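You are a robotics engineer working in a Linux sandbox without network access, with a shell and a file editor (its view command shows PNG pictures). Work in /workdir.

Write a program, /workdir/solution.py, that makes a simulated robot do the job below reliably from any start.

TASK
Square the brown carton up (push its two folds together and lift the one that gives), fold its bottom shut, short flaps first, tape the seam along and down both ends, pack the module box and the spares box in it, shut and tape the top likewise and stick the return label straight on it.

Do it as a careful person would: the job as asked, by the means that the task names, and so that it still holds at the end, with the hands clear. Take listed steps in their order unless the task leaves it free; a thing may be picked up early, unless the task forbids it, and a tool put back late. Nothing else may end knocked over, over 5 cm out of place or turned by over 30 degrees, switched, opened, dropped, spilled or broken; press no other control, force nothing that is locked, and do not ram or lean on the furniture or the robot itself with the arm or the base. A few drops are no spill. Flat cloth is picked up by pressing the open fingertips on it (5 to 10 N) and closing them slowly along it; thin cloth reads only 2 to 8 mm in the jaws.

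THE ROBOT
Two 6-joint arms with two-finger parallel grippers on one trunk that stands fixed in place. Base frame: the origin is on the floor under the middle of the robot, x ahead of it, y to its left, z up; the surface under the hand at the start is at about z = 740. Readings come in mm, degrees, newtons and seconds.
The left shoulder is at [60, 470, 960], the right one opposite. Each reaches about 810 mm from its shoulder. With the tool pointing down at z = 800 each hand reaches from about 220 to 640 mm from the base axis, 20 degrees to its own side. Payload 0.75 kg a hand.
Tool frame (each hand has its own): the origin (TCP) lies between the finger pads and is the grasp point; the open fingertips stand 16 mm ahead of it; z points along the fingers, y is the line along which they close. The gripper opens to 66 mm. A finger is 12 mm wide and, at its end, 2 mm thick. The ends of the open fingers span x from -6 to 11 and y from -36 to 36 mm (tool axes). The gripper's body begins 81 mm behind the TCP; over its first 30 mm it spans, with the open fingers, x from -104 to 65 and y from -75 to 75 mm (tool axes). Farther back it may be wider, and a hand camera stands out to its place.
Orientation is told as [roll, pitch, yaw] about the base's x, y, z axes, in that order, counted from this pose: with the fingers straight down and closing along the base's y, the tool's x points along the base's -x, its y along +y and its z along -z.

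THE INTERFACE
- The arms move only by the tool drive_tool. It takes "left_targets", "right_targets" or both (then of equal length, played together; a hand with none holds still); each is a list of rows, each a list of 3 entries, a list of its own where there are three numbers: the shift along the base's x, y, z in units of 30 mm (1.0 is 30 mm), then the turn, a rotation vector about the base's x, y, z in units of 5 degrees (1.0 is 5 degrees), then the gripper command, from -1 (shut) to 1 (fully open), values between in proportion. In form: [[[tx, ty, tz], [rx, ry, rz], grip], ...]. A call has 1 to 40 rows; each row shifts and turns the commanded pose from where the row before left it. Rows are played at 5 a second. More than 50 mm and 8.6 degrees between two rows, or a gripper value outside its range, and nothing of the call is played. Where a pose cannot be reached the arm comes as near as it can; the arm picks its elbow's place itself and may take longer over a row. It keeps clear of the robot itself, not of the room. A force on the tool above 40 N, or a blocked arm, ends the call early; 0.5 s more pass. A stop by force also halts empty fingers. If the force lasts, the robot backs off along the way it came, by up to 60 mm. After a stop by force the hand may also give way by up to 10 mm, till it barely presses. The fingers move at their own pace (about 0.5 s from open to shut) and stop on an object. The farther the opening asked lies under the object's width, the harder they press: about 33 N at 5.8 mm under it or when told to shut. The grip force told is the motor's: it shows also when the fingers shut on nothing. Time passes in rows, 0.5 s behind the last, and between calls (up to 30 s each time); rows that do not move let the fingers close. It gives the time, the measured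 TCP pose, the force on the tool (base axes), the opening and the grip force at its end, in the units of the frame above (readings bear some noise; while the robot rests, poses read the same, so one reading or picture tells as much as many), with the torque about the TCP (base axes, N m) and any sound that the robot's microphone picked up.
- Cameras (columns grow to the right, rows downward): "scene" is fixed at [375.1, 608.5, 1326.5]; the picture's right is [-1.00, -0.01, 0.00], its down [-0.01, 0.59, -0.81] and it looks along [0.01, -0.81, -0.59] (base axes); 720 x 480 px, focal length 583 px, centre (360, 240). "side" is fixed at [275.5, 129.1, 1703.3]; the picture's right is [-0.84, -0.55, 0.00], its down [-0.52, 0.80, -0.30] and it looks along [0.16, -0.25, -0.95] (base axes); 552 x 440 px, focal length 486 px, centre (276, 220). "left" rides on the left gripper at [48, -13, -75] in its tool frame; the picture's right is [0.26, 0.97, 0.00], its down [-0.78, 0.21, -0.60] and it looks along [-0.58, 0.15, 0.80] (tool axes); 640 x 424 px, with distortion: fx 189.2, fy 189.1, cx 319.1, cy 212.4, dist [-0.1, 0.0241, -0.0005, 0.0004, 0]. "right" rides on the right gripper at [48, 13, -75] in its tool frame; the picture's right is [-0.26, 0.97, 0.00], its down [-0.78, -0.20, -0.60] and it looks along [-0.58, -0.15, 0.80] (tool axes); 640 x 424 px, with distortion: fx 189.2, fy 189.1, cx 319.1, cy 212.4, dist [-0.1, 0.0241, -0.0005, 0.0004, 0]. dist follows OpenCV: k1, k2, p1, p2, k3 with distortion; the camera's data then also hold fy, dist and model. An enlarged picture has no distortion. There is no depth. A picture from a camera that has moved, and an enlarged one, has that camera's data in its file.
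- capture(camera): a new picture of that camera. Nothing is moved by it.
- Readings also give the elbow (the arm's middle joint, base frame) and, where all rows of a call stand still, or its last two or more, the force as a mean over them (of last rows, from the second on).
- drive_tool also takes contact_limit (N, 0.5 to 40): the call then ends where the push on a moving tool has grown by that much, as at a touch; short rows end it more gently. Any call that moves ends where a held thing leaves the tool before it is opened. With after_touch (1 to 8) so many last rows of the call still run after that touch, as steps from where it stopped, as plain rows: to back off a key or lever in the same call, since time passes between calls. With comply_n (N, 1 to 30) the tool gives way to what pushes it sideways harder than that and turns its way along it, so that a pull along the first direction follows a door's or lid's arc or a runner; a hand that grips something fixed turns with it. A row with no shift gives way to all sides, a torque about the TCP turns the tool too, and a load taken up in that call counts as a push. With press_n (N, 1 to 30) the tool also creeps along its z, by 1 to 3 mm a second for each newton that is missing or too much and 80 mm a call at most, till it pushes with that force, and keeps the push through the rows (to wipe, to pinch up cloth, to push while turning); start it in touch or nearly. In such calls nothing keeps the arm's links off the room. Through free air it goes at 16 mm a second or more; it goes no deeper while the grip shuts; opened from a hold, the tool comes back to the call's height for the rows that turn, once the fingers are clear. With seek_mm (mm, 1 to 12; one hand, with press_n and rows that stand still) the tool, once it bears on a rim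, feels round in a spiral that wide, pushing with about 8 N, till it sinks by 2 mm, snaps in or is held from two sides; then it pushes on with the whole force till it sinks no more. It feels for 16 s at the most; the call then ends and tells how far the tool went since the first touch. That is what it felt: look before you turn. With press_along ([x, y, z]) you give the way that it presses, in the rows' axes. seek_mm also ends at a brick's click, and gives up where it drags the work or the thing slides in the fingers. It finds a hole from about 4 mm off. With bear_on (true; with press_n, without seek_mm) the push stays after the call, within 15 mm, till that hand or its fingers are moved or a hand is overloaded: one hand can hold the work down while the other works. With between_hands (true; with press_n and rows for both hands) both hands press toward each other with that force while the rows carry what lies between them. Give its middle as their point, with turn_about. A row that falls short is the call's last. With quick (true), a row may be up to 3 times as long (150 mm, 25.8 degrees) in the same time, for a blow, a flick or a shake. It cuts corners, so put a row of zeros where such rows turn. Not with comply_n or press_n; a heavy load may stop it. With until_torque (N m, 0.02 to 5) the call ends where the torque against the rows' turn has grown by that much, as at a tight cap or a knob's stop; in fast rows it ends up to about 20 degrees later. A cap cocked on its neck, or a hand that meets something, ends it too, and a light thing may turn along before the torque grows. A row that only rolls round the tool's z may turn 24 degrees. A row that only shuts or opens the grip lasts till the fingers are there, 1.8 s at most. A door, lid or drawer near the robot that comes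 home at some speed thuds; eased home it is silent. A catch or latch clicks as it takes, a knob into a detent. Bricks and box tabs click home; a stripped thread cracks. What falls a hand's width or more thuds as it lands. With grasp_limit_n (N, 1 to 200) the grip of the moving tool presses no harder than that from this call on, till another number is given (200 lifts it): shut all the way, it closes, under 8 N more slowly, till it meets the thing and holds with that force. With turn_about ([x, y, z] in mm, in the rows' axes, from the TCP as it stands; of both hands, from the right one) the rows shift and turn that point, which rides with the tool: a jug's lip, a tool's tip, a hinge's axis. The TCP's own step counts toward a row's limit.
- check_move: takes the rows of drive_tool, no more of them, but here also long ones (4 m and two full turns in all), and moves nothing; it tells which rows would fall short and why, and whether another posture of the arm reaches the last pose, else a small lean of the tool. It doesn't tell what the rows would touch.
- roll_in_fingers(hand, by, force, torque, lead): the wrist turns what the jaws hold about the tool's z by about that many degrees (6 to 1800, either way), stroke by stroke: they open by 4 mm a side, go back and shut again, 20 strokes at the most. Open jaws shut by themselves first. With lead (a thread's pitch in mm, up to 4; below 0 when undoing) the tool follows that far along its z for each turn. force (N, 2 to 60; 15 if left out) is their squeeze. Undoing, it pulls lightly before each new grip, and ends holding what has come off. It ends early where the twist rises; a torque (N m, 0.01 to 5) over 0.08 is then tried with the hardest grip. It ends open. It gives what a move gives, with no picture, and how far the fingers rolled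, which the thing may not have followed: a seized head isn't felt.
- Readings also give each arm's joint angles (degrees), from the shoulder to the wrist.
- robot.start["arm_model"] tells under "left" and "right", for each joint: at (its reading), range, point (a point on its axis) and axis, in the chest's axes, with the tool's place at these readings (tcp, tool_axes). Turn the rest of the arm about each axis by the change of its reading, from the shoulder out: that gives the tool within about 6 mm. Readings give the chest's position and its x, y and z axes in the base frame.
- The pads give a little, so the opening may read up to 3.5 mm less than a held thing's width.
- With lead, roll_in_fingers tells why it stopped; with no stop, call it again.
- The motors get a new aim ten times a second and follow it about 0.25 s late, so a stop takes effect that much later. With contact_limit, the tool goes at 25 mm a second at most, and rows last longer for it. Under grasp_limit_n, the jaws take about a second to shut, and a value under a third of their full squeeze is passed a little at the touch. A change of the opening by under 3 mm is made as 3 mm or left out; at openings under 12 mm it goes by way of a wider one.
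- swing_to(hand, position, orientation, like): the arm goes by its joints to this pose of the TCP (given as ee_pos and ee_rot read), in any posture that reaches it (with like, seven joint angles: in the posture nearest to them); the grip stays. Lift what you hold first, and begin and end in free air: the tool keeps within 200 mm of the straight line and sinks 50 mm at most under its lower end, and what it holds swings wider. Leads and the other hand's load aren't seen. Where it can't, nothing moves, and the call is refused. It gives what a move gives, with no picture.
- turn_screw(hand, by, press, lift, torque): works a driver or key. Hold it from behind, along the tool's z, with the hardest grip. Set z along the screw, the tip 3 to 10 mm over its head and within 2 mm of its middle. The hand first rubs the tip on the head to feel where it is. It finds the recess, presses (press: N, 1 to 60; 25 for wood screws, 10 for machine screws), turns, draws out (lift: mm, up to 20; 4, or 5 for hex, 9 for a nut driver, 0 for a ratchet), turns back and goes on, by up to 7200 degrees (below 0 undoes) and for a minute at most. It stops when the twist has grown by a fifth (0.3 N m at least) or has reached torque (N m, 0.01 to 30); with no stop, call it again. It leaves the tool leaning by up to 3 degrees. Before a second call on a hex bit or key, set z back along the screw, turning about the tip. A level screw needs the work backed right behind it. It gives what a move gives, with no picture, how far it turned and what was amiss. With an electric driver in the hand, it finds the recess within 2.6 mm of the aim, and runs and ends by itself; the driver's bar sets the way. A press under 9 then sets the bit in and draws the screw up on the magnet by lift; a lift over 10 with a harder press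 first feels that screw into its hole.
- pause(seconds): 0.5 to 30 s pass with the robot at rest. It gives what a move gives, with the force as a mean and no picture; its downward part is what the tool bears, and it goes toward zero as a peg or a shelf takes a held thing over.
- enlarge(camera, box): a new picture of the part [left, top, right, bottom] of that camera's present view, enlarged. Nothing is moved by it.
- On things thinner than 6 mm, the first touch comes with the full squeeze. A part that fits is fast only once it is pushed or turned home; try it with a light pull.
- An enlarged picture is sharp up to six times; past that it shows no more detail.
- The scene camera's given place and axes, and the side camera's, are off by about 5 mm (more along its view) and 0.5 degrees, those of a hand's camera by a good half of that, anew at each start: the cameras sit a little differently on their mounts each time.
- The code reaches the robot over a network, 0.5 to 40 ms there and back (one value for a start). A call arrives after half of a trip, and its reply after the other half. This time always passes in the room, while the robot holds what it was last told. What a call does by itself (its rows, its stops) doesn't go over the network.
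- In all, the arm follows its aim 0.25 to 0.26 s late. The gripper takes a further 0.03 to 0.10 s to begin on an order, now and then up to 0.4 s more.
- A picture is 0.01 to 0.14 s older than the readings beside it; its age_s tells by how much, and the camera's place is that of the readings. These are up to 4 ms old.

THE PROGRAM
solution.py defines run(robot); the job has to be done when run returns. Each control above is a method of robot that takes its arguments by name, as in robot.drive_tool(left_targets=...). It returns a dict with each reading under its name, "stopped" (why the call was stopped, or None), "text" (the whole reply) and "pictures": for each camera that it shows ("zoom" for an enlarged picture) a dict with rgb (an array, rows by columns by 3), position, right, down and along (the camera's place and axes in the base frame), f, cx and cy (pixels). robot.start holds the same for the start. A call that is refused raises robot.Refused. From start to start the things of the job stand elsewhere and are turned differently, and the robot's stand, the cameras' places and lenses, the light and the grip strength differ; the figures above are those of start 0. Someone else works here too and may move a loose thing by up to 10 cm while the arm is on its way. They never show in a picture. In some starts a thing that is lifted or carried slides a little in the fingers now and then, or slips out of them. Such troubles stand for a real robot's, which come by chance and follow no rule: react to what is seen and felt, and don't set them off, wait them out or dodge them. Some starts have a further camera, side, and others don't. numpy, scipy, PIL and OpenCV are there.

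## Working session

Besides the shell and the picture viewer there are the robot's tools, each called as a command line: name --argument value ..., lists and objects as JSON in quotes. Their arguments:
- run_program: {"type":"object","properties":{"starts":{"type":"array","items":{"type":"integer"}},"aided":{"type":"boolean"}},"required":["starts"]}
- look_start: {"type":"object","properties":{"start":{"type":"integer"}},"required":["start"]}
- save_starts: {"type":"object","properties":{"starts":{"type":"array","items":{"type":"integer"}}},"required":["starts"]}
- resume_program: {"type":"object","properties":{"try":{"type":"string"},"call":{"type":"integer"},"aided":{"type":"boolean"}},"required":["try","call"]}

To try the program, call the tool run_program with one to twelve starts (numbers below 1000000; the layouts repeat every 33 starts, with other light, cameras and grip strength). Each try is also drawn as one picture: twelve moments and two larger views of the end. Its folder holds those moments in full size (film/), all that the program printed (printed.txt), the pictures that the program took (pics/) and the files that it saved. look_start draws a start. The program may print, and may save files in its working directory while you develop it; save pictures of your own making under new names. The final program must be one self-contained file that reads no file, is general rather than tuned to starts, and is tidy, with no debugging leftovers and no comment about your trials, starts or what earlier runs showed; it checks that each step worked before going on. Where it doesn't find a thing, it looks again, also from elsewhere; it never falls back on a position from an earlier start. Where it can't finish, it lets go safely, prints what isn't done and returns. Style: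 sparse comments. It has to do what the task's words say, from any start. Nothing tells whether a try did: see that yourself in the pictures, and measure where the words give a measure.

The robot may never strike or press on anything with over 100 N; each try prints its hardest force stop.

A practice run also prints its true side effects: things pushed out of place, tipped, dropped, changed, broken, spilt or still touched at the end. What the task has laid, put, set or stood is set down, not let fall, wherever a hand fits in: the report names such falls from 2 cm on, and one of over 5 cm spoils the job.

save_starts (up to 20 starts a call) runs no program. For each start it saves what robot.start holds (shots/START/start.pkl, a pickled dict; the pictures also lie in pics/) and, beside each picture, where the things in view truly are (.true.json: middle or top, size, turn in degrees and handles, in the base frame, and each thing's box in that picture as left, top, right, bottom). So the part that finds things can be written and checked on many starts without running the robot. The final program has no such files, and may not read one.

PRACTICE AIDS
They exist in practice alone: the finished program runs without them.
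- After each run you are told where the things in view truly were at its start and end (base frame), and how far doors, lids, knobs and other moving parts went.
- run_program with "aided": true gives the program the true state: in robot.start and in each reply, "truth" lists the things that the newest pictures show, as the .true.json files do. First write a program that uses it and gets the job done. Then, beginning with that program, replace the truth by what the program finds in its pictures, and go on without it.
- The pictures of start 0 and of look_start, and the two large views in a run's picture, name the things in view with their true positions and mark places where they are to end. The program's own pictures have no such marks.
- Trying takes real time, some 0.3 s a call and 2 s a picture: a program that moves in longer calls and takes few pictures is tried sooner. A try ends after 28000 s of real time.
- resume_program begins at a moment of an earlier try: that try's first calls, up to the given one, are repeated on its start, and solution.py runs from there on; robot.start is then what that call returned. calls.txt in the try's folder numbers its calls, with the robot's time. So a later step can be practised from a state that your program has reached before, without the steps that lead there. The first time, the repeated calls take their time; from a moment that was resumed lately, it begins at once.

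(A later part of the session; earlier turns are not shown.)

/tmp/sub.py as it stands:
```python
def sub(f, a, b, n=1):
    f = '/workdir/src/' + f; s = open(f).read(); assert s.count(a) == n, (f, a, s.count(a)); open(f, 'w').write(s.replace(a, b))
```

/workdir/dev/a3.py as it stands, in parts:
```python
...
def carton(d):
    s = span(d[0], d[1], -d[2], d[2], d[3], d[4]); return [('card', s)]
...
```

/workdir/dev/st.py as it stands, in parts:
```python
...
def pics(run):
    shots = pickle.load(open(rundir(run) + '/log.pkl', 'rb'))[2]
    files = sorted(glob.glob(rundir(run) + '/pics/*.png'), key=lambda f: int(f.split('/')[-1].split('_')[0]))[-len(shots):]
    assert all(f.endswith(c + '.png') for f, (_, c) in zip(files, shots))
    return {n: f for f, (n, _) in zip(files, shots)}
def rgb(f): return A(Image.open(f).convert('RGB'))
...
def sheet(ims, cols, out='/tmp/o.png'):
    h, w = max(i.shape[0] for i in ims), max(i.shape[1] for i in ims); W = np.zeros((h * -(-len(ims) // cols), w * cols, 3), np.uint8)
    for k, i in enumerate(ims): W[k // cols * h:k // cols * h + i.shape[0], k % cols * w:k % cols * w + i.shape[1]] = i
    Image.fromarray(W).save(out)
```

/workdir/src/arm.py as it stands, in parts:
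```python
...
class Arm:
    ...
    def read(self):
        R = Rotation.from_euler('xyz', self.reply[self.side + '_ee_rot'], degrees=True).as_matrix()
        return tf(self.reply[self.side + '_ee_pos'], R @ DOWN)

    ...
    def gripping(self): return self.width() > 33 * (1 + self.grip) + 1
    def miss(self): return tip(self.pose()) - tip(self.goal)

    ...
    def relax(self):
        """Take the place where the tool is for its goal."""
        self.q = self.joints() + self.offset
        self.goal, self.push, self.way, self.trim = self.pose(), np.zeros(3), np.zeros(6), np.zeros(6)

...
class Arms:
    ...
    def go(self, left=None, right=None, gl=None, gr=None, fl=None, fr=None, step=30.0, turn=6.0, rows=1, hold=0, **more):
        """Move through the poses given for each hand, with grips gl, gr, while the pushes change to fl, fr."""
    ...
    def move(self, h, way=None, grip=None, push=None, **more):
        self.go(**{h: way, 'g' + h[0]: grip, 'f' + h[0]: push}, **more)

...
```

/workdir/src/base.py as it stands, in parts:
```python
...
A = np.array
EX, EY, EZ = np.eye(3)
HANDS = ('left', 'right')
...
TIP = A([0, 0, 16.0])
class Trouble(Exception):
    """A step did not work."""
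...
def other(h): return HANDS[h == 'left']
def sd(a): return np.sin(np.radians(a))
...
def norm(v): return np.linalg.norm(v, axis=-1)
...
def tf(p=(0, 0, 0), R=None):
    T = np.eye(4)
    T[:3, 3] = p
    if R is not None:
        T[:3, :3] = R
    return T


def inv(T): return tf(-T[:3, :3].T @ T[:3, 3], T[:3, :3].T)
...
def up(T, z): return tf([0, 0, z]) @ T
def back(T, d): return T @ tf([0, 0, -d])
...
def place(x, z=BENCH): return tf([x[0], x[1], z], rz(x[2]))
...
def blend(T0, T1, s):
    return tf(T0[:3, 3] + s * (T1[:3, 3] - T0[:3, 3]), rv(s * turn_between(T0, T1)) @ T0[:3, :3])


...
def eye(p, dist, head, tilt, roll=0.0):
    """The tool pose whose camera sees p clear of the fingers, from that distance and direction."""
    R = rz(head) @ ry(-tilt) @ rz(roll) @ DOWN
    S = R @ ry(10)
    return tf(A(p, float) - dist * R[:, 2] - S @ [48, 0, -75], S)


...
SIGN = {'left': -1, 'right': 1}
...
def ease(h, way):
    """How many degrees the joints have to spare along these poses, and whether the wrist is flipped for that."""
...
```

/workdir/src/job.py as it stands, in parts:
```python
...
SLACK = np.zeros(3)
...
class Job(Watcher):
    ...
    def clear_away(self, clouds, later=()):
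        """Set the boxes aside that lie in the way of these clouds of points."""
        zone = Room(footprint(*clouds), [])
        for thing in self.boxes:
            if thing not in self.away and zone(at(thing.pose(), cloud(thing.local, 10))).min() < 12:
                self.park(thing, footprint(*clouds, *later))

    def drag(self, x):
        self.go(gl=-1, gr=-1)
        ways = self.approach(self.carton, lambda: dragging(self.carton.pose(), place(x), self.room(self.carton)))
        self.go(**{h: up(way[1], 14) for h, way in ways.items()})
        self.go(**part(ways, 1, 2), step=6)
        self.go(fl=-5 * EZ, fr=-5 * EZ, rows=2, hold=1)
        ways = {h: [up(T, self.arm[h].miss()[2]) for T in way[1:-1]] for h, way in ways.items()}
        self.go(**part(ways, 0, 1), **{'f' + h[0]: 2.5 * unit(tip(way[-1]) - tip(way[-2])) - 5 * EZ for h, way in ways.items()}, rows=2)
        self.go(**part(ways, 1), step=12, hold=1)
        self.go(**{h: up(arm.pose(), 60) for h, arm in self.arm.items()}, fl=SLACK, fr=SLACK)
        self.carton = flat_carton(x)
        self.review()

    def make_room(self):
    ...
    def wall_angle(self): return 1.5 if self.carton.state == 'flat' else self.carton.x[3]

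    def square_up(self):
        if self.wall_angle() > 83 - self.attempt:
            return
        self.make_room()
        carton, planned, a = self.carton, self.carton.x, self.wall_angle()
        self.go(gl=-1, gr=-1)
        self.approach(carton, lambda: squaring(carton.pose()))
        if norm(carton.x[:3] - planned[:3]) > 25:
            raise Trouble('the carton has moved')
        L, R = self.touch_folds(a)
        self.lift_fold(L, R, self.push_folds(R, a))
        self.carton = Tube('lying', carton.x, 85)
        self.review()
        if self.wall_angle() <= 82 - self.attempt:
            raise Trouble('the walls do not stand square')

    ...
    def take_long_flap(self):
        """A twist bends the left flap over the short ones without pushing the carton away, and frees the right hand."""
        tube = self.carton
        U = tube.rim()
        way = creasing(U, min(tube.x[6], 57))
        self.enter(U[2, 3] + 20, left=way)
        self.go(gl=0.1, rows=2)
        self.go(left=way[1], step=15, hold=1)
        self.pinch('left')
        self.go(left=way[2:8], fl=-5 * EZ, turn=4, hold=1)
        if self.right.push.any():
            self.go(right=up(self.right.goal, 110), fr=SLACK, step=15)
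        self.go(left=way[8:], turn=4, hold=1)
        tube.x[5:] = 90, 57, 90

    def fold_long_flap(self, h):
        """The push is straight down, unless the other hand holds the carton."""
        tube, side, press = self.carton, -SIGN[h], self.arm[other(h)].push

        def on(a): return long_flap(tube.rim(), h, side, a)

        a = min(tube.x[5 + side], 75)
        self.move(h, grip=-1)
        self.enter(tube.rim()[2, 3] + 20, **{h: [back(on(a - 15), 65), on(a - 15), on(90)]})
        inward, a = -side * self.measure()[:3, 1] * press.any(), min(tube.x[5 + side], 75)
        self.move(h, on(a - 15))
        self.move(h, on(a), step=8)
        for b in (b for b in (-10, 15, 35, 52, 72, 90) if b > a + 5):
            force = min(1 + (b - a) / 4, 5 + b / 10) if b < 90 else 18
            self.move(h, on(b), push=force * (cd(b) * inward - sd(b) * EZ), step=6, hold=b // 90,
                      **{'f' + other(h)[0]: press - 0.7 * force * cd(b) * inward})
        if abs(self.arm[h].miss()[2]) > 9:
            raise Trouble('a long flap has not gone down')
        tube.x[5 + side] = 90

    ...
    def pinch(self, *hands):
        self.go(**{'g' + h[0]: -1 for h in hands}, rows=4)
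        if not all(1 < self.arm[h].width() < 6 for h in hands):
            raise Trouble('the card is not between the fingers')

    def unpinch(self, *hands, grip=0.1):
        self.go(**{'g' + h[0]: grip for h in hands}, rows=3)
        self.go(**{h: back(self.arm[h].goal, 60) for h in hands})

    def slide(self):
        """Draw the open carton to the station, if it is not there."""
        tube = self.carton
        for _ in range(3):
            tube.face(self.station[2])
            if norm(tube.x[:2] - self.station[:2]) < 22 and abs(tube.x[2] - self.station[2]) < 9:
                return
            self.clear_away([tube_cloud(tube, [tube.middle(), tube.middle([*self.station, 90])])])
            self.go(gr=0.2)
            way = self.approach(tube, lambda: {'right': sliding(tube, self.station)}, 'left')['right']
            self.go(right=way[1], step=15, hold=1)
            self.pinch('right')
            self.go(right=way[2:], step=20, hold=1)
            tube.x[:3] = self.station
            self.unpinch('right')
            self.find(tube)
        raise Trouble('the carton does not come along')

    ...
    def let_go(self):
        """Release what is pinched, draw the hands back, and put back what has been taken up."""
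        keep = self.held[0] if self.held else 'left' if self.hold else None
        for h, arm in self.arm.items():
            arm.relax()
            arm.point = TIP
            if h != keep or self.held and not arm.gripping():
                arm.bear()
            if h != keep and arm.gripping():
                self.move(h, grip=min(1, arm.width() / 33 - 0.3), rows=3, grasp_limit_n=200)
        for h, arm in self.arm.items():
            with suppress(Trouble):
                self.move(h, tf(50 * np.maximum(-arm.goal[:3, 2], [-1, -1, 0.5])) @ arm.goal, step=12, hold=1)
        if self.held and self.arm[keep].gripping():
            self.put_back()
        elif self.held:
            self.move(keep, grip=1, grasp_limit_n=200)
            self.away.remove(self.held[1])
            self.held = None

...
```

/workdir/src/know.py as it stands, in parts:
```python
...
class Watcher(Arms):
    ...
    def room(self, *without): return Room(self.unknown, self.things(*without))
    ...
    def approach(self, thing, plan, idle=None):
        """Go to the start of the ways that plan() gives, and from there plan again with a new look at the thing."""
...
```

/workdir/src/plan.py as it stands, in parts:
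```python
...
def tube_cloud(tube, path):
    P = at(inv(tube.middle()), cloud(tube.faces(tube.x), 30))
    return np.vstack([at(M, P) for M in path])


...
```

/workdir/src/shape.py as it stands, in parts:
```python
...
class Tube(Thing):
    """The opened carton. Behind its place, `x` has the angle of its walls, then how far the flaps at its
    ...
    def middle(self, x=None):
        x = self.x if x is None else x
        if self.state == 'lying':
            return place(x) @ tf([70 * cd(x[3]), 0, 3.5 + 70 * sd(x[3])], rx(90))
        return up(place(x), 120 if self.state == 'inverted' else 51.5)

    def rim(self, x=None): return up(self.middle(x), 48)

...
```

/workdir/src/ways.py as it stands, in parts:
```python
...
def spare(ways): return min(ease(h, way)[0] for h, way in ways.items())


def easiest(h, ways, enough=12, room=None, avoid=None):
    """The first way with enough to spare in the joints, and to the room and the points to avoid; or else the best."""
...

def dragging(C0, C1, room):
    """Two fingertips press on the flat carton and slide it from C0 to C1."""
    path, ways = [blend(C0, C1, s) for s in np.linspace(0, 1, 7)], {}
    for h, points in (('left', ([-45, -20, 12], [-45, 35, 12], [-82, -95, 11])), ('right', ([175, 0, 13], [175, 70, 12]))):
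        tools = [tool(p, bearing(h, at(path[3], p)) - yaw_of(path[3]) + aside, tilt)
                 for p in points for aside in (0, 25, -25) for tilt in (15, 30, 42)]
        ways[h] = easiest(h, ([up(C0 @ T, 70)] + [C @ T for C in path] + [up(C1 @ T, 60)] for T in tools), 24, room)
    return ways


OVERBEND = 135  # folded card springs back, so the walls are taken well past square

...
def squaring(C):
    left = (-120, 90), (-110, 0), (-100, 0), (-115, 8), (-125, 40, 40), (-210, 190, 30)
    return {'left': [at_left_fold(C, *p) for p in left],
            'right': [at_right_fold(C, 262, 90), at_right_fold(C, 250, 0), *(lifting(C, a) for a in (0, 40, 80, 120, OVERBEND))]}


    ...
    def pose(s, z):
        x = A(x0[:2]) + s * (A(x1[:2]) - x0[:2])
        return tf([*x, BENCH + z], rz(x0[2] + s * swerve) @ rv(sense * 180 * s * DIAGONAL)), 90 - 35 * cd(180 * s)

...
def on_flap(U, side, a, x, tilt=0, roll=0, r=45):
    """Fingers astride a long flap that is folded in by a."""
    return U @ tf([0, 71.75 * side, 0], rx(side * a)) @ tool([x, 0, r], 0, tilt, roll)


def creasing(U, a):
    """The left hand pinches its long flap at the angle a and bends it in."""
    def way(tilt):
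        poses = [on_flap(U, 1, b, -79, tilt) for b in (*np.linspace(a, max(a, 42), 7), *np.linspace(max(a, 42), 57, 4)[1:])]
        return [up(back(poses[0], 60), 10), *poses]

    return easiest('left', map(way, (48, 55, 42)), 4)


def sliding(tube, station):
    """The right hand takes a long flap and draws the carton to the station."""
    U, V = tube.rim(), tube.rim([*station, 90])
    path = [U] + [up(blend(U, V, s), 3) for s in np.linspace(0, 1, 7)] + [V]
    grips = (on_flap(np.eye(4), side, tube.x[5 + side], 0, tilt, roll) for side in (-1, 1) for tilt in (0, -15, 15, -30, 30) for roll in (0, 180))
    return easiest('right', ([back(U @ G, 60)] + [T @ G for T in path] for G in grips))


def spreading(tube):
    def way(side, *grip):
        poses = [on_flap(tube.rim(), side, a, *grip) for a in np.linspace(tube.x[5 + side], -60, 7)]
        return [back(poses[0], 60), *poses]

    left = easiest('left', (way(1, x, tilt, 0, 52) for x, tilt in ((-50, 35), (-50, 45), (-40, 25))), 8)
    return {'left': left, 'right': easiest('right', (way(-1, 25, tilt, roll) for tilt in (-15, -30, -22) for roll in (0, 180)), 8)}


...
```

```bash
cd /workdir; sed -n 120,155p src/base.py; sed -n 1,148p src/shape.py
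```

```text
    """The joint angles for T that lie nearest to q0."""
    q = ik(h, T)
    if q is None:
        return None
    both = q, q * [1, 1, 1, 1, -1, 1] + [0, 0, 0, 180, 0, 180]
    return min((q0 + wrap(c - q0) for c in both), key=lambda c: np.abs(c - q0).sum())


def dense(way, step=30.0, turn=8.0):
    out = way[:1]
    for T0, T1 in zip(way, way[1:]):
        n = int(max(norm(T1[:3, 3] - T0[:3, 3]) / step, norm(turn_between(T0, T1)) / turn)) + 1
        out += [blend(T0, T1, (i + 1) / n) for i in range(n - 1)] + [T1]
    return out


def ease(h, way):
    """How many degrees the joints have to spare along these poses, and whether the wrist is flipped for that."""
    way, best = dense(way), (-99.0, False)
    off_trunk = (A([at(T, HULL) for T in way])[..., ::2] - TRUNK).max(-1).min() + 2
    for flip in (False, True):
        Q = [ik(h, way[0], flip)]
        for T in way:
            if Q[-1] is not None:
                Q.append(follow(h, T, Q[-1]))
        if Q[-1] is None:
            break
        Q = A(Q)
        spare = min((Q - LIMITS[0]).min(), (LIMITS[1] - Q).min(), Q[:, 2].min() - BEND - 5,
                    45 - np.abs(np.diff(Q, axis=0)).max(), 2 * np.abs(Q[:, 4]).min() - 8, off_trunk)
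        best = max(best, (float(spare), flip))
        if spare > 10:
            break
    return best



# ---------------------------------------------------------------- shapes

CUBE = A([[x, y, z] for x in (-1, 1) for y in (-1, 1) for z in (-1, 1)], float)[
    [[0, 1, 3, 2], [4, 6, 7, 5], [0, 4, 5, 1], [2, 3, 7, 6], [0, 2, 6, 4], [1, 5, 7, 3]]]
TINTED = colours(*COLOURS[:7])
SURFACES = {'card': (colours('card', 'tape'), TINTED - colours('card', 'tape')),
            'pink': (colours('pink'), TINTED - colours('pink')),
            'green': (colours('green'), TINTED - colours('green')),
            'blue': (colours('blue'), TINTED - colours('blue', 'pale')),
            'tape': (colours('tape'), TINTED - colours('tape')),
            'dark': (colours('dark'), colours('bench')),
            'white': (colours('white', 'grey'), colours('dark', 'bench', 'card', 'tape')),
            'other': (colours(), colours())}
INSIDE, OUTSIDE = A(list(SURFACES.values())).transpose(1, 0, 2)


def block(centre, size): return CUBE * A(size) / 2 + centre


def drum(centre, radius, z0, z1, n=20):
    a = np.arange(n + 1) * 360 / n
    low, high = (np.column_stack([centre[0] + radius * cd(a), centre[1] + radius * sd(a), 0 * a + z]) for z in (z0, z1))
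    return A([[low[i], low[i + 1], high[i + 1], high[i]] for i in range(n)] +
             [[[*centre[:2], z1], *high[i:i + 3]] for i in range(0, n, 2)])


def rims(faces, gap):
    """Points along the edges of these faces."""
    ends = zip(faces.reshape(-1, 3), np.roll(faces, -1, 1).reshape(-1, 3))
    return np.vstack([np.linspace(a, b, int(norm(b - a) / gap) + 1, endpoint=False) for a, b in ends])


def cloud(faces, gap): return np.unique(rims(faces, gap).round(), axis=0)


def circle(centre, radius):
    a = np.arange(0, 360, 18)
    return np.column_stack([cd(a), sd(a)]) * radius + centre


def border(centre, size):
    corners = A([[-1, -1], [1, -1], [1, 1], [-1, 1], [-1, -1]]) * A(size) / 2 + centre
    return np.vstack([np.linspace(a, b, int(norm(b - a) * 16 / sum(size)) + 2, endpoint=False) for a, b in zip(corners, corners[1:])])


class Thing:
    """A thing on the bench at `x` (x, y, yaw). `parts` are its faces, `stencil` is how it looks from above."""

    def __init__(self, name, period, parts, stencil=(), level=17.0):
        self.name, self.period, self.parts, self.stencil, self.level = name, period, parts, stencil, level
        self.x, self.sigma = None, A([15.0, 15, 8])
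        self.kinds = np.concatenate([[list(SURFACES).index(kind)] * len(faces) for kind, faces in parts])
        self.local = np.concatenate([faces for _, faces in parts])

    def pose(self, x=None): return place(self.x if x is None else x)
    def faces(self, x): return at(self.pose(x), self.local)


def box(name, colour, size):
    size = A(size, float)
    thing = Thing(name, 180, [(colour, block([0, 0, size[2] / 2], size))],
                  [(colours(colour), border(0, size[:2] - 3)), (colours(colour, 'white', 'grey'), border(0, size[:2] - 30)),
                   (SURFACES[colour][1], border(0, size[:2] + 40))], size[2] * 0.7)
    thing.size = size
    return thing


ROLLER, ROLL, HANDLE = A([141.5, -51, 0]), A([35, 9, 0]), A([-89.5, -17.5, 0])


def tape_gun():
    mid = A([0, 0, 29])
    strip = block(mid, [105, 1, 48]) @ rz(-42).T + [112, -3, 0]
    plate = A([[[-45, -30, 2], [135, -58, 2], [60, 30, 2], [-45, 12, 2]]], float)
    return Thing('tape gun', 360,
                 [('blue', block(HANDLE + mid, [128, 19.5, 30])), ('tape', drum(ROLL, 53.8, 5, 53)), ('blue', drum(ROLL, 37, 52, 53.5)),
                  ('other', drum(ROLLER, 12.5, 5, 53, 8)), ('other', strip), ('other', plate)],
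                 [(colours('tape'), circle(ROLL[:2], 47)), (colours('blue'), circle(ROLL[:2], 22)),
                  (colours('blue'), border(HANDLE[:2], (110, 6))), (SURFACES['blue'][1], border(HANDLE[:2] - [15, 0], (135, 60)))], 45.0)


def label_feeder():
    return Thing('label feeder', 360, [('dark', block([0, 37, 37], [118, 108, 74])), ('white', block([0, 0, 75], [64.5, 101, 0.4]))],
                 [(colours('white', 'grey'), border(0, (52, 88))), (colours('dark'), border([0, 44], (96, 76))[10:]),
                  (TINTED, border([0, 20], (165, 185)))], 75.0)


def return_label(): return Thing('label', 180, [('white', block(0, [64.5, 101, 0.4]))])


def flat_carton(x=None):
    carton = Thing('carton', 180, [('card', block([69.5, 0, 6], [335, 238, 8]))],
                   [(colours('card'), border([70, 0], (315, 218))), (SURFACES['card'][1], border([70, 0], (360, 262)))], 10.0)
    carton.x, carton.state = x, 'flat'
    return carton


class Tube(Thing):
    """The opened carton. Behind its place, `x` has the angle of its walls, then how far the flaps at its
    free end are folded in: those at -y, +x, +y and -x."""

    def __init__(self, state, x, square=90.0, flaps=(0, 0, 0, 0), taped=False):
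        self.name, self.state, self.taped, self.period = 'carton', state, taped, 180
        self.x = A([*x[:3], square, *flaps], float)
        self.sigma = A([15, 15, 8, 0 if state == 'upright' or taped else 6] + [0 if state == 'lying' or taped else 10] * 4, float)
        self.kinds = np.zeros(72, int)
        size = A([207, 240 if state == 'lying' else 147])
        self.stencil, self.level = [(SURFACES['card'][0], border(0, size - 20)), (SURFACES['card'][1], border(0, size + 50))], 10.0

    def middle(self, x=None):
        x = self.x if x is None else x
        if self.state == 'lying':
            return place(x) @ tf([70 * cd(x[3]), 0, 3.5 + 70 * sd(x[3])], rx(90))
        return up(place(x), 120 if self.state == 'inverted' else 51.5)

    def rim(self, x=None): return up(self.middle(x), 48)

    def face(self, yaw):
        """Of the two equal ways to name the carton's sides, take the one nearer to that yaw."""
        if abs(wrap(self.x[2] - yaw)) > 90:
            self.x[4:] = np.roll(self.x[4:], 2)
        self.x[2] = yaw + wrap(self.x[2] - yaw, 180)

    def faces(self, x):
        corners = A([[u * 100 + v * 70 * cd(x[3]), v * 70 * sd(x[3]), 0] for u, v in ((-1, -1), (1, -1), (1, 1), (-1, 1))])
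        out, M = [], self.middle(x)
        for i, (p, q) in enumerate(zip(corners, np.roll(corners, -1, 0))):
            u, length, high = unit(q - p), norm(q - p), 44.5 if i % 2 else 48
            wall = M @ tf((p + q) / 2 + 1.75 * np.cross(u, EZ), np.column_stack([u, np.cross(EZ, u), EZ]))
            out.append(at(wall, block(0, [length + 2, 3.5, 2 * high])))
            for s, a in ((1, x[4 + i]), (-1, 90 if self.state == 'upright' else 0)):
                out.append(at(wall @ tf([0, 0, s * high], rx(-s * a)), block([0, 0, s * (119 - high) / 2], [length - 4, 3.5, 119 - high])))
        return np.concatenate(out)


def variants(carton):
    """The states that the carton may have got into."""
    x, state = carton.x[:3], carton.state
    if state in ('flat', 'lying'):
        return [flat_carton(x), *(Tube('lying', x, a) for a in (20, 50, 85)), Tube('inverted', x, 85)]
    if carton.taped:
        return [Tube('upright', x)] if state == 'inverted' else []
    return [Tube(state, x, 88, flaps * 2) for flaps in ((-25, 0), (0, 50), (55, 85), (90, 90))] + [
        Tube(state, x, 88, (a, 85, 70 - a, 85)) for a in (10, 60)]


class Held(Thing):
```

```bash
cd /workdir/src; PYTHONPATH=/tmp python3 - <<'P'
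from sub import sub
s = open('ways.py').read()
i, j = s.index("def creasing(U, a):"), s.index("def spreading(tube):")
s = s[:i] + '''def creasing(U, a):
    """The left hand pinches its long flap by the end, clear of the other one, and bends it in from the angle a."""
    def way(tilt, end):
        angles = *np.linspace(a, max(a, 42), 7), *np.linspace(max(a, 42), end, 4)[1:]
        poses = [on_flap(U, 1, b, -78, tilt, 0, 39) for b in angles]
        return [up(back(poses[0], 60), 10), *poses]

    return easiest('left', (way(*grip) for grip in ((64, 56), (70, 57), (58, 53), (48, 47))), 8)


def sliding(tube, station, h):
    """That hand takes a long flap, from above or by its end if the flaps lean in, and draws the carton to the station."""
    U, V = tube.rim(), tube.rim([*station, 90])
    path = [U] + [up(blend(U, V, s), 3) for s in np.linspace(0, 1, 7)] + [V]
    x, tilts = (0, (0, -15, 15, -30, 30)) if max(tube.x[[4, 6]]) < 35 else (78, (-62, -50, -70))
    grips = (on_flap(np.eye(4), side, tube.x[5 + side], SIGN[h] * x, SIGN[h] * tilt, roll)
             for side in (-SIGN[h], SIGN[h]) for tilt in tilts for roll in (0, 180))
    return {h: easiest(h, ([back(U @ G, 60)] + [T @ G for T in path] for G in grips))}


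''' + s[j:]
open('ways.py', 'w').write(s)
sub('ways.py', "OVERBEND = 135", "OVERBEND = 142")
sub('ways.py', '''def dragging(C0, C1, room):
    """Two fingertips press on the flat carton and slide it from C0 to C1."""''', '''def dragging(C0, C1, room, high=0):
    """Two fingertips press the carton flat and slide it from C0 to C1."""''')
sub('ways.py', "([up(C0 @ T, 70)] + [C @ T for C in path] + [up(C1 @ T, 60)] for T in tools)", "([up(C0 @ T, 70 + high)] + [C @ T for C in path] + [up(C1 @ T, 60 + high)] for T in tools)")
sub('job.py', '''        self.go(gl=-1, gr=-1)
        ways = self.approach(self.carton, lambda: dragging(self.carton.pose(), place(x), self.room(self.carton)))
        self.go(**{h: up(way[1], 14) for h, way in ways.items()})
''', '''        high = 140 * sd(self.wall_angle() - 1.5)
        self.go(gl=-1, gr=-1)
        ways = self.approach(self.carton, lambda: dragging(self.carton.pose(), place(x), self.room(self.carton), high))
        self.go(**{h: up(way[1], 14) for h, way in ways.items()}, step=15)
''')
sub('job.py', "up(arm.pose(), 60) for h, arm in self.arm.items()}, fl=SLACK", "up(arm.pose(), 60 + high) for h, arm in self.arm.items()}, fl=SLACK")
sub('job.py', '''        if self.wall_angle() > 83 - self.attempt:
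            return
        self.make_room()
''', '''        if self.wall_angle() > 81 - self.attempt:
            return
        if self.wall_angle() < 15 or spare(squaring(self.carton.pose())) < 2:
            self.make_room()
''')
sub('job.py', "if self.wall_angle() <= 82 - self.attempt:", "if self.wall_angle() <= 80 - self.attempt:")
sub('job.py', '''            if norm(tube.x[:2] - self.station[:2]) < 22 and abs(tube.x[2] - self.station[2]) < 9:
                return
            self.clear_away([tube_cloud(tube, [tube.middle(), tube.middle([*self.station, 90])])])
            self.go(gr=0.2)
            way = self.approach(tube, lambda: {'right': sliding(tube, self.station)}, 'left')['right']
            self.go(right=way[1], step=15, hold=1)
            self.pinch('right')
            self.go(right=way[2:], step=20, hold=1)
            tube.x[:3] = self.station
            self.unpinch('right')
''', '''            wide = max(tube.x[[4, 6]]) < 35
            if norm(tube.x[:2] - self.station[:2]) < (22 if wide else 32) and abs(tube.x[2] - self.station[2]) < (9 if wide else 12):
                return
            self.clear_away([tube_cloud(tube, [tube.middle(), tube.middle([*self.station, 90])])])
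            h = max(HANDS, key=lambda h: min(spare(sliding(tube, self.station, h)), 10) + (h == 'right') * (3 if wide else -3))
            self.move(h, grip=0.2 if wide else -0.1)
            way = self.approach(tube, lambda: sliding(tube, self.station, h), other(h))[h]
            self.move(h, way[1], step=15, hold=1)
            self.pinch(h)
            self.move(h, way[2:], step=20, hold=1)
            tube.x[:3] = self.station
            self.unpinch(h, grip=0.1 if wide else -0.35)
''')
sub('job.py', '''        self.go(gl=0.1, rows=2)
''', '''        self.go(gl=0.1 if tube.x[6] < 35 else -0.15, rows=2)
''')
sub('job.py', '''        if abs(self.arm[h].miss()[2]) > 9:
            raise Trouble('a long flap has not gone down')
''', '''            if b > 70 and self.arm[h].miss()[2] > 8:
                raise Trouble('a long flap does not go down')
        if self.arm[h].miss()[2] < -9:
            raise Trouble('the hand has slipped off a long flap')
''')
sub('job.py', '''        for h, arm in self.arm.items():
            arm.relax()
            arm.point = TIP
''', '''        pressing = [h for h, arm in self.arm.items() if arm.goal[2, 2] < -0.6 and not arm.gripping()]
        for h, arm in self.arm.items():
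            arm.relax()
            arm.point = TIP
''')
sub('job.py', '''                self.move(h, tf(50 * np.maximum(-arm.goal[:3, 2], [-1, -1, 0.5])) @ arm.goal, step=12, hold=1)''',
'''                away = EZ if h in pressing else np.maximum(-arm.goal[:3, 2], [-1, -1, 0.5])
                self.move(h, tf(50 * away) @ arm.goal, step=12, hold=1)''')
P
cd ..; cat dev/t_sq7.py | head -30; sed -n 1,60p dev/dry2.py
```

```text
exec(open('/workdir/dev/st.py').read())
import os
for r in map(int, sys.argv[1:]):
    if not os.path.exists(f'/tmp/cal{r}.pkl'): continue
    j = state('096_start0', 26); X, _, j.front, j.unknown = pickle.load(open(f'/tmp/cal{r}.pkl', 'rb')); j.unknown[:, GRID[0, :, 1] < -500] = 0
    for th, x in zip(j.things(), X): th.x = x
    j.station = A([np.clip(j.front + 170, 380, 430), -178, -46]); t0=time.time()
    for slack in (0, 2, 4, 6, 8):
        plan = plan_squaring(flat_carton(j.carton.x[:3]), j.boxes, j.room(j.carton, *j.boxes), j.front, j.station, slack)
        if plan: break
    print(r, int(j.front), j.carton.x.round(), slack, plan and ('stay' if (plan[0]==j.carton.x).all() else plan[0]), int(time.time()-t0), flush=True)
# dry run of the steps from a saved state: reach, limits and plain errors only
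exec(open('/workdir/dev/st.py').read())
Arms.call = lambda self, name, **k: (setattr(Dev, 'n', Dev.n + 1), name == 'swing_to' and print('  hop', k['hand'], A(k['position']).round()), dict(stopped=None, text='', heard='rip'))[2]
Arms.listen = lambda self: 'rip'
Arms.look = lambda self, h: None
Arm.joints = lambda self: self.q - self.offset
Arms.feel = lambda self, h: BENCH + 1.5
def width(self):
    names = [f.name for f in traceback.extract_stack()]
    if self.grip > -1: return 33 * (1 + self.grip)
    return 49 if 'carry' in names else 21 if 'grasp' in names or 'put_back' in names else 2.5
Arm.width = width
def loc(self, t, views, within=0): t.match, t.score = 1, 100; return True
Watcher.locate = loc; Watcher.likeliest = _likeliest
Watcher.in_hand = lambda self, h, t, g, *c: g
say = lambda *a: None; keep = lambda j: None
def dry(j, first=1, last=99):
    j.label, j.held, j.hold, j.attempt, j.heard, j.pushes = return_label(), None, None, 0, "", 0
    if not isinstance(j.carton, Tube): j.carton.state = 'flat'
    Dev.n = 0
    for i, (what, step) in list(enumerate(j.steps()))[first:last + 1]:
        try: step()
        except Trouble as why: print('  TROUBLE', i, why, ' '.join(f'{f.name}:{f.lineno}' for f in traceback.extract_tb(why.__traceback__)[1:])); return
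    print('  ok', Dev.n)
if __name__ == '__main__':
    for r in sys.argv[1:]:
        print(r); t0 = time.time()
        if r.isdigit():
            j = state('096_start0', 26); X, _, j.front, j.unknown = pickle.load(open(f'/tmp/cal{r}.pkl', 'rb')); j.unknown[:, GRID[0, :, 1] < -500] = 0
            for th, x in zip(j.things(), X): th.x = x
            j.station = A([np.clip(j.front + 170, 380, 430), -178, -46])
        else: j = state(r, sorted(pickle.loads(s)[0] for s in pickle.load(open(rundir(r) + '/log.pkl', 'rb'))[1].values())[1])
        dry(j)
```

```bash
cd /workdir; (python3 dev/t_sq7.py 0 2 3 5 8 11 > /tmp/a.txt &); python3 dev/t_sq7.py 16 19 24 27; cat > /tmp/g.py <<'P'
exec(open('/workdir/dev/st.py').read())
for sx in (380, 430):
  st = A([sx, -178, -46.])
  for state_ in ('inverted', 'upright'):
    out = []
    for dx, dy, dyaw in ((0, 0, 0), (70, 70, 0), (-70, 70, 10), (70, -70, -10), (-40, -90, 20), (100, 0, 0), (0, 100, -20)):
        t = Tube(state_, st + [dx, dy, dyaw], 90, (53, 85, 53, 85))
        out.append([int(spare(sliding(t, st, h))) for h in HANDS])
    t = Tube(state_, st); U = t.rim()
    print(sx, state_, out, [(int(ease('left', w)[0]), ease('left', w)[1], int(np.degrees(np.arcsin((inv(U) @ w[1])[0, 2])))) for w in (creasing(U, a) for a in (-27, 0, 53))])
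P
python3 /tmp/g.py; cat /tmp/a.txt; python3 dev/dry2.py 108_start4 108_start9 5 11
```

```text
16 195 [428. -74. -65.] 6 [ 310. -110.  -90.] 1
19 245 [ 499. -185. -124.] 2 [ 370. -200. -105.] 4
24 195 [ 335. -174.  -77.] 0 [ 350. -150. -100.] 0
27 195 [ 440. -140.  -87.] 0 [ 380. -130. -100.] 0
380 inverted [[29, 27], [29, 15], [29, 30], [17, 25], [10, 19], [24, 23], [27, 32]] [(14, True, 63), (28, False, 63), (29, False, 63)]
380 upright [[20, 24], [22, 20], [18, 24], [13, 20], [9, 24], [17, 17], [21, 24]] [(21, True, 63), (21, False, 63), (17, False, 63)]
430 inverted [[27, 21], [27, 15], [27, 23], [14, 15], [7, 14], [20, 6], [19, 23]] [(24, True, 69), (17, False, 63), (27, False, 63)]
430 upright [[19, 15], [19, 9], [15, 16], [7, 21], [0, 18], [12, 3], [14, 16]] [(19, True, 63), (19, False, 63), (19, False, 63)]
0 250 [ 450. -181. -125.] 0 [ 380. -180. -105.] 0
2 240 [ 372. -172.  -40.] 0 [ 360. -140.  -75.] 0
3 200 [ 385. -143.  -79.] 0 [ 370. -190.  -85.] 0
5 300 [ 476.  -83. -109.] 0 [400. -40. -80.] 0
8 295 [465. -99. -76.] 0 [440. -70. -85.] 0
11 195 [ 362.  -53. -112.] 0 [ 410. -100. -110.] 0
108_start4
  hop right [ 462. -301.  885.]
  hop right [ 353. -373.  888.]
  hop left [326. -39. 924.]
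  hop left [346. -87. 968.]
  ok 374
108_start9
  hop left [367. -33. 921.]
  hop left [373. -94. 965.]
  ok 376
5
  hop left [404. -12. 918.]
  hop left [394. -92. 965.]
  hop left [ 549.   27. 1030.]
  hop left [ 283. -153. 1009.]
  ok 376
11
  hop left [338. -26. 916.]
  hop left [350. -79. 963.]
  ok 375
```

```bash
cd /workdir; W=140 ./L 108_start10 555 630 | cut -c1-125; cat > /tmp/g.py <<'P'
exec(open('/workdir/dev/st.py').read())
P = pics('108_start10'); print([n for n in P if n > 560])
sheet([rgb(P[n])[:424, :640] for n in (579, 580, 590, 591, 622, 623)], 2)
P
python3 /tmp/g.py
```

```text
[555] SEE carton upright [430 -177 -47 90 88 90 88 90] m0.97 s182 err [-7 1 0 0 -2 0 -2 0] z790 up1.000 of [182, 37, 66, 148,
[555] STEP 9 peeling the label off
[556] peel:1801 l [543 169 992] e[3 1 -2] F[13 -8 2] o
[557] peel:1801 r [532 -7 972] e[-1 2 2] 1d F[-12 -13 -3] w49.7
[560] SEE label feeder [627 100 -90] m0.94 s203 err [-6 0 0] z815 t0
[561] peel:1803 l [542 168 993] e[2 1 -1] F[8 -5 -2] w26.0
[562] peel:1804 r [566 -36 971] e[1 -1 2] F[-15 -10 -2] w49.7
[563] peel:1804 l [526 101 874] e[-2 0 -1] 1d F[0 0 4] w26.0
[566] SEE label feeder [627 101 -90] m0.83 s184 err [-6 1 0] z815 t0
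[567] peel:1804 l [526 101 873] e[-2 0 -2] 1d F[-2 4 2] w26.0
[568] peel:1805 l [556 101 823] e[-1 0 0] 1d F[-7 8 5] w26.0
[569] peel:1806 l [557 100 823] e[0 -2 0] 1d F[-6 7 4] w26.0
[570] peel:1806 l [558 101 823] e[1 0 0] F[-6 8 5] w26.0
[573] SEE label feeder [627 101 -90] m0.79 s170 err [-6 1 0] z815 t0
[574] peel:1808 l [593 101 816] e[1 0 1] 1d F[-9 8 5] w26.0
[575] peel:1809 l [595 101 820] e[2 0 5] 1d F[-9 7 7]
[576] peel:1810 l [592 104 823] e[1 3 -4] 1d F[9 -11 -8]
[577] peel:1811 l [583 102 860] e[1 1 -5] 1d F[10 -10 -8]
[578] peel:1812 l [530 102 921] e[3 1 -4] 1d F[8 -10 -6]
[581] HELD label [0 0 0] [0 0 0] err [-1 2 5] yaw 0 tilt 22 vs 32
[581] STEP 10 sticking it on
[582] stick:1819 r [331 -254 990] e[0 0 1] F[6 4 3] w49.7
[583] stick:1819 l [387 -183 937] e[-3 -1 0] F[-5 11 2]
[586] SEE carton upright [430 -177 -47 90 90 90 90 90] m0.95 s142 err [-7 1 0 0 0 0 0 0] z790 up1.000
[587] stick:1819 l [387 -184 938] e[-2 -1 1] 1d F[-3 5 2]
[588] stick:1832 l [388 -184 899] e[-2 -1 1] F[-1 -1 3]
[589] stick:1833 l [388 -183 899] e[-1 0 0] F[1 -2 4]
[592] HELD label [0 0 0] [0 0 0] err [-2 -2 5] yaw 0 tilt 22 vs 32
[593] stick:1835 l [382 -173 849] e[0 2 -2] F[-4 13 5]
[594] stick:1836 r [331 -255 990] e[-1 0 1] F[1 1 -3] w35.9
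[595] stick:1837 r [433 -227 901] e[0 2 0] 1d F[-11 -5 -2] w35.9
[596] pat:1827 r [433 -228 856] e[0 0 0] F[2 0 4] w35.9
[597] pat:1828 r [432 -229 845] e[-1 0 1] F[3 1 4] w35.9
[598] pat:1829 r [432 -229 843] e[-1 0 -1] F[-8 -3 9] w35.6
[599] pat:1830 r [432 -230 853] e[-1 -1 -3] F[0 1 -6] w35.9
[600] pat:1827 r [414 -211 854] e[-2 0 -2] F[12 6 -4] w35.9
[601] pat:1828 r [415 -210 845] e[-1 0 1] F[2 0 5] w35.9
[602] pat:1829 r [415 -210 844] e[-1 0 0] F[6 3 13] w35.9
[603] pat:1830 r [414 -211 854] e[-2 0 -3] 1d F[0 0 -6] w35.9
[604] stick:1839 l [381 -173 848] e[0 1 -8] F[1 -3 -7] w13.0
[605] stick:1840 l [358 -147 849] e[1 2 -6] 1d F[6 -14 -7] w13.0
[606] stick:1841 l [323 -111 918] e[0 1 -4] F[4 -12 -5] w13.0
[607] pat:1827 r [397 -192 855] e[-1 0 -1] 1d F[12 7 -4] w35.9
[608] pat:1828 r [398 -192 845] e[-1 0 1] 1d F[1 0 4] w35.9
[609] pat:1829 r [397 -192 844] e[-1 0 0] 1d F[1 0 12] w35.6
[610] pat:1830 r [397 -192 854] e[-1 0 -2] 1d F[0 0 -6] w35.9
[611] pat:1827 r [383 -179 854] e[-2 -1 -2] 1d F[11 6 -2] w35.9
[612] pat:1828 r [383 -178 845] e[-2 0 0] F[3 2 6] w35.9
[613] pat:1829 r [384 -178 844] e[-1 0 0] F[3 2 13] w36.1
[614] pat:1830 r [384 -178 854] e[-1 0 -2] 1d F[2 -1 -7] w35.9
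[615] pat:1827 r [374 -169 853] e[-2 -1 -3] F[11 7 -3] w35.9
[616] pat:1828 r [374 -168 844] e[-2 0 0] F[2 1 6] w35.9
[617] pat:1829 r [374 -168 844] e[-1 0 0] F[2 0 13] w35.9
[618] pat:1830 r [375 -168 854] e[0 0 -2] 1d F[0 0 -6] w35.9
[619] stick:1843 r [375 -169 928] e[0 -1 -3] 1d F[1 0 -6] w35.9
[620] stick:1844 r [330 -255 990] e[-1 0 1] F[7 5 2] w35.9
[621] stick:1844 l [366 -67 990] e[-1 1 1] F[-6 9 -2] w13.0
[624] SEE carton upright [429 -177 -47 90 90 90 90 90] m0.97 s174 err [-7 1 0 0 0 0 0 0] z790 up1.000
[564, 565, 566, 571, 572, 573, 579, 580, 581, 584, 585, 586, 590, 591, 592, 622, 623, 624]
```

View /tmp/o.png

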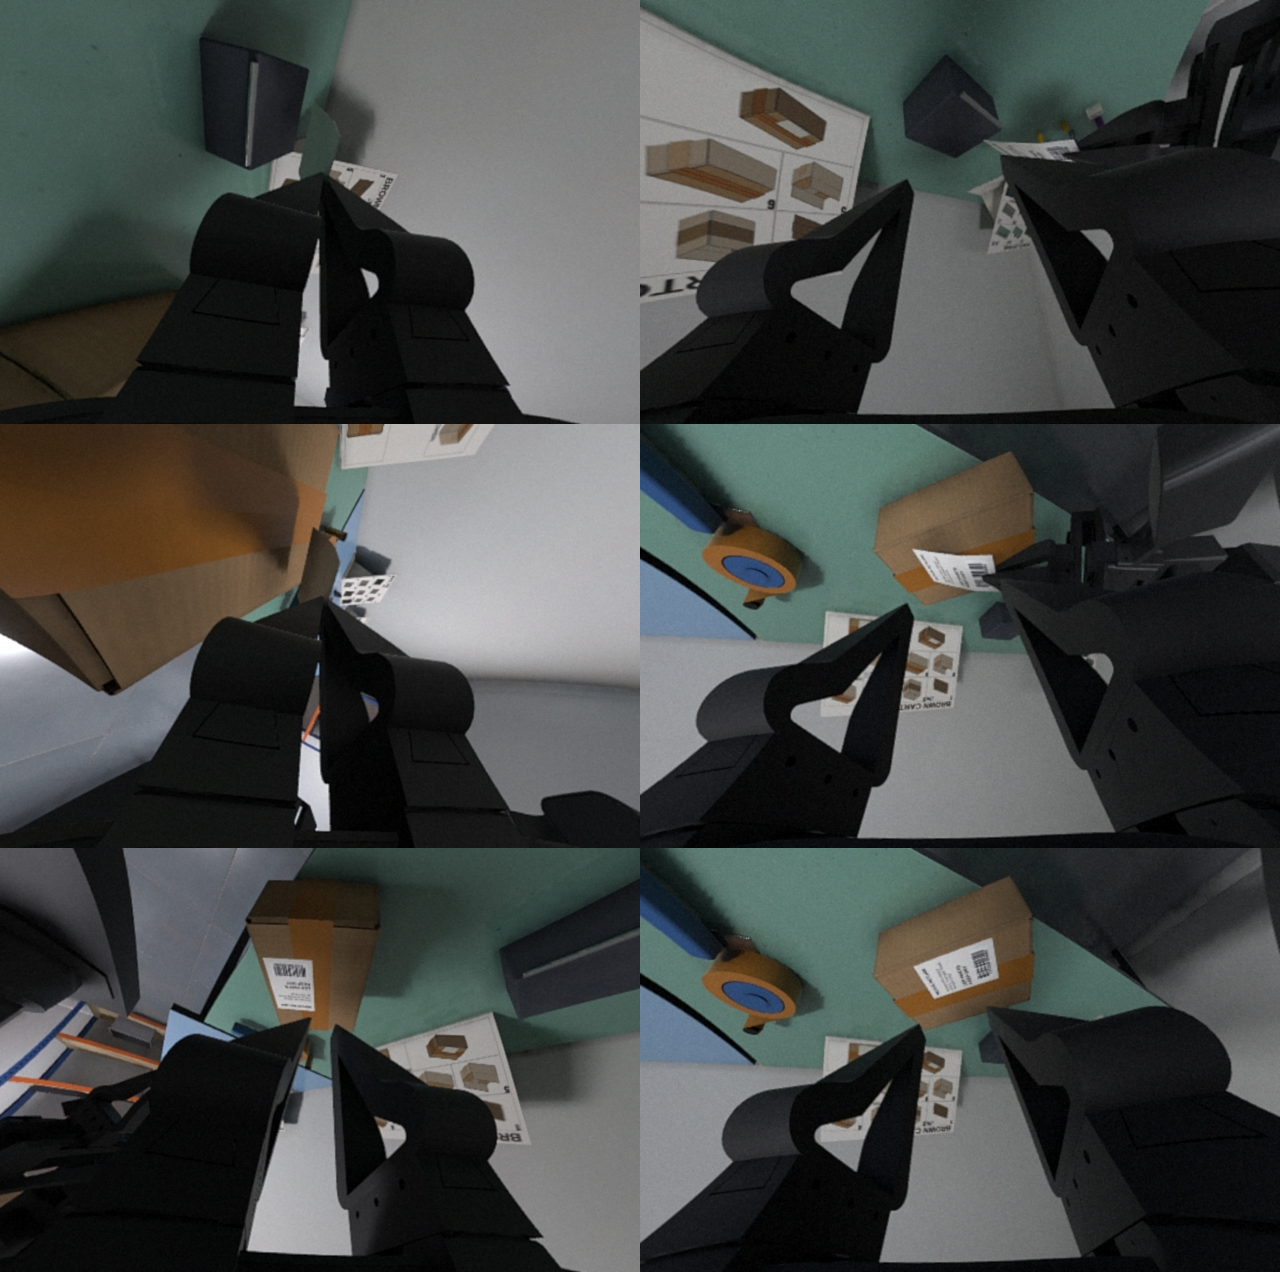

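```bash
cd /workdir/src; cat view.py | sed -n 1,90p; sed -n 40,59p base.py
```

```text
# ---------------------------------------------------------------- pictures

HUES = {'card': (0.23, 0.33), 'bench': (-0.25, 0.13), 'green': (-0.62, 0.40), 'tape': (0.42, 0.78),
        'pink': (0.42, -0.06), 'blue': (-0.45, -0.36), 'pale': (-0.17, -0.15), 'grey': (0.0, 0.02)}
COLOURS = [*HUES, 'dark', 'white']


def colours(*names): return A([c in names for c in COLOURS], np.float32)


def chroma(rgb):
    x = np.log(rgb + 4.0)
    return x[..., :2] - x[..., 1:]


def sample(image, uv):
    uv = uv.astype(np.float32)
    parts = [cv2.remap(image[..., i:i + 4], uv, None, cv2.INTER_LINEAR) for i in range(0, image.shape[2], 4)]
    return np.dstack(parts)


class Camera:
    """`error` holds what is amiss in the joints that carry the camera, in the arm's foot and in the mount."""

    def __init__(self, name):
        self.name, self.error, self.gain = name, np.zeros(18), np.ones(3, np.float32)
        self.sigma = A([1, 0.7, 1, 3, 2.5, 4, 4, 2.5, 2.5, 0.25, 0.25, 0, 2, 2, 4, 0.3, 0.3, 0.3] if name in HANDS else
                       [0] * 12 + [3, 3, 7, 0.4, 0.4, 0.4])

    def balance(self, pictures):
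        """Set the colours and the brightness by the bench."""
        rgb = np.concatenate([cv2.blur(p, (5, 5))[::4, ::4].reshape(-1, 3) for p in pictures]).astype(np.float32)
        rgb = rgb[rgb[:, 1] > 45]
        hue = HUES['bench']
        for reach in (0.2, 0.15, 0.1, 0.07):
            near = norm(chroma(rgb) - hue) < reach
            if near.sum() < 200:
                return
            hue = np.median(chroma(rgb[near]), axis=0)
        red, blue = np.exp((HUES['bench'] - hue) * [1, -1])
        self.gain = A([red, 1, blue], np.float32) * 115 / np.median(rgb[near, 1]).astype(np.float32)


class View:
    """A picture, and where it was taken from."""

    def __init__(self, picture, camera, q=None, read=np.eye(4)):
        self.camera, self.q, self.rgb, self.sorted = camera, q, picture['rgb'], None
        self.f, self.c = A([picture['f'], picture.get('fy', picture['f'])]), A([picture['cx'], picture['cy']])
        self.dist = A(picture.get('dist', np.zeros(5)), float)
        R = Rotation.from_matrix(np.column_stack([picture[k] for k in ('right', 'down', 'along')])).as_matrix()
        self.mount = inv(read) @ tf(picture['position'], R)

    def hand(self, error=None):
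        error = self.camera.error if error is None else error
        return np.eye(4) if self.q is None else foot(self.camera.name, error) @ fk(self.camera.name, self.q + error[:6])

    def pose(self, error=None):
        error = self.camera.error if error is None else error
        return self.hand(error) @ nudge(self.mount, error[12:])

    def project(self, X, T=None):
        T = self.pose() if T is None else T
        d = (np.asarray(X, float) - T[:3, 3]) @ T[:3, :3]
        x = d[..., :2] / np.maximum(d[..., 2:], 1e-3)
        k1, k2, p1, p2, k3 = self.dist
        r2, a, b = np.minimum((x**2).sum(-1, keepdims=True), 9.0), x[..., :1], x[..., 1:]
        skew = np.concatenate([2 * p1 * a * b + p2 * (r2 + 2 * a * a), p1 * (r2 + 2 * b * b) + 2 * p2 * a * b], -1)
        return (x * (1 + r2 * (k1 + r2 * (k2 + r2 * k3))) + skew * (r2 < 9)) * self.f + self.c

    def image(self):
        """For each pixel, its share in each of COLOURS, and then its red, green and blue."""
        if self.sorted is None:
            rgb = cv2.GaussianBlur(self.rgb * self.camera.gain, (0, 0), 0.6)
            top, hue = rgb.max(-1, keepdims=True), chroma(rgb)
            fade = np.clip(top / (top + 12) / 0.89, 0.3, 1)
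            d = np.dstack([((hue - fade * A(c, np.float32))**2).sum(-1) for c in HUES.values()])
            p = np.exp((d.min(-1, keepdims=True) - d) / 0.01)
            black = np.clip((46 - top) / 12, 0, 1)
            p = (1 - black) * p / p.sum(-1, keepdims=True) + black * np.eye(len(HUES))[-1]
            dark, white = np.clip((85 - top) / 20, 0, 1), np.clip((top - 120) / 25, 0, 1)
            pale, grey = p[..., -2:-1], p[..., -1:]
            self.sorted = np.dstack([p[..., :-2], pale * (1 - dark), grey * (1 - dark - white), (pale + grey) * dark,
                                     grey * white, rgb]).astype(np.float32)
        return self.sorted

    def shows(self, X):
        """The colours seen at a grid of points."""
        return sample(self.image()[..., :-3], np.clip(self.project(X), -9, 9999))
    if R is not None:
        T[:3, :3] = R
    return T


def inv(T): return tf(-T[:3, :3].T @ T[:3, 3], T[:3, :3].T)
def at(T, p): return np.asarray(p, float) @ T[:3, :3].T + T[:3, 3]
def up(T, z): return tf([0, 0, z]) @ T
def back(T, d): return T @ tf([0, 0, -d])
def tip(T): return at(T, TIP)
def nudge(T, x): return T @ tf(x[:3], rv(x[3:6]))
def place(x, z=BENCH): return tf([x[0], x[1], z], rz(x[2]))
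def yaw_of(T): return np.degrees(np.arctan2(T[1, 0], T[0, 0]))
def turn_between(T0, T1): return vr(T1[:3, :3] @ T0[:3, :3].T)


def blend(T0, T1, s):
    return tf(T0[:3, 3] + s * (T1[:3, 3] - T0[:3, 3]), rv(s * turn_between(T0, T1)) @ T0[:3, :3])
```

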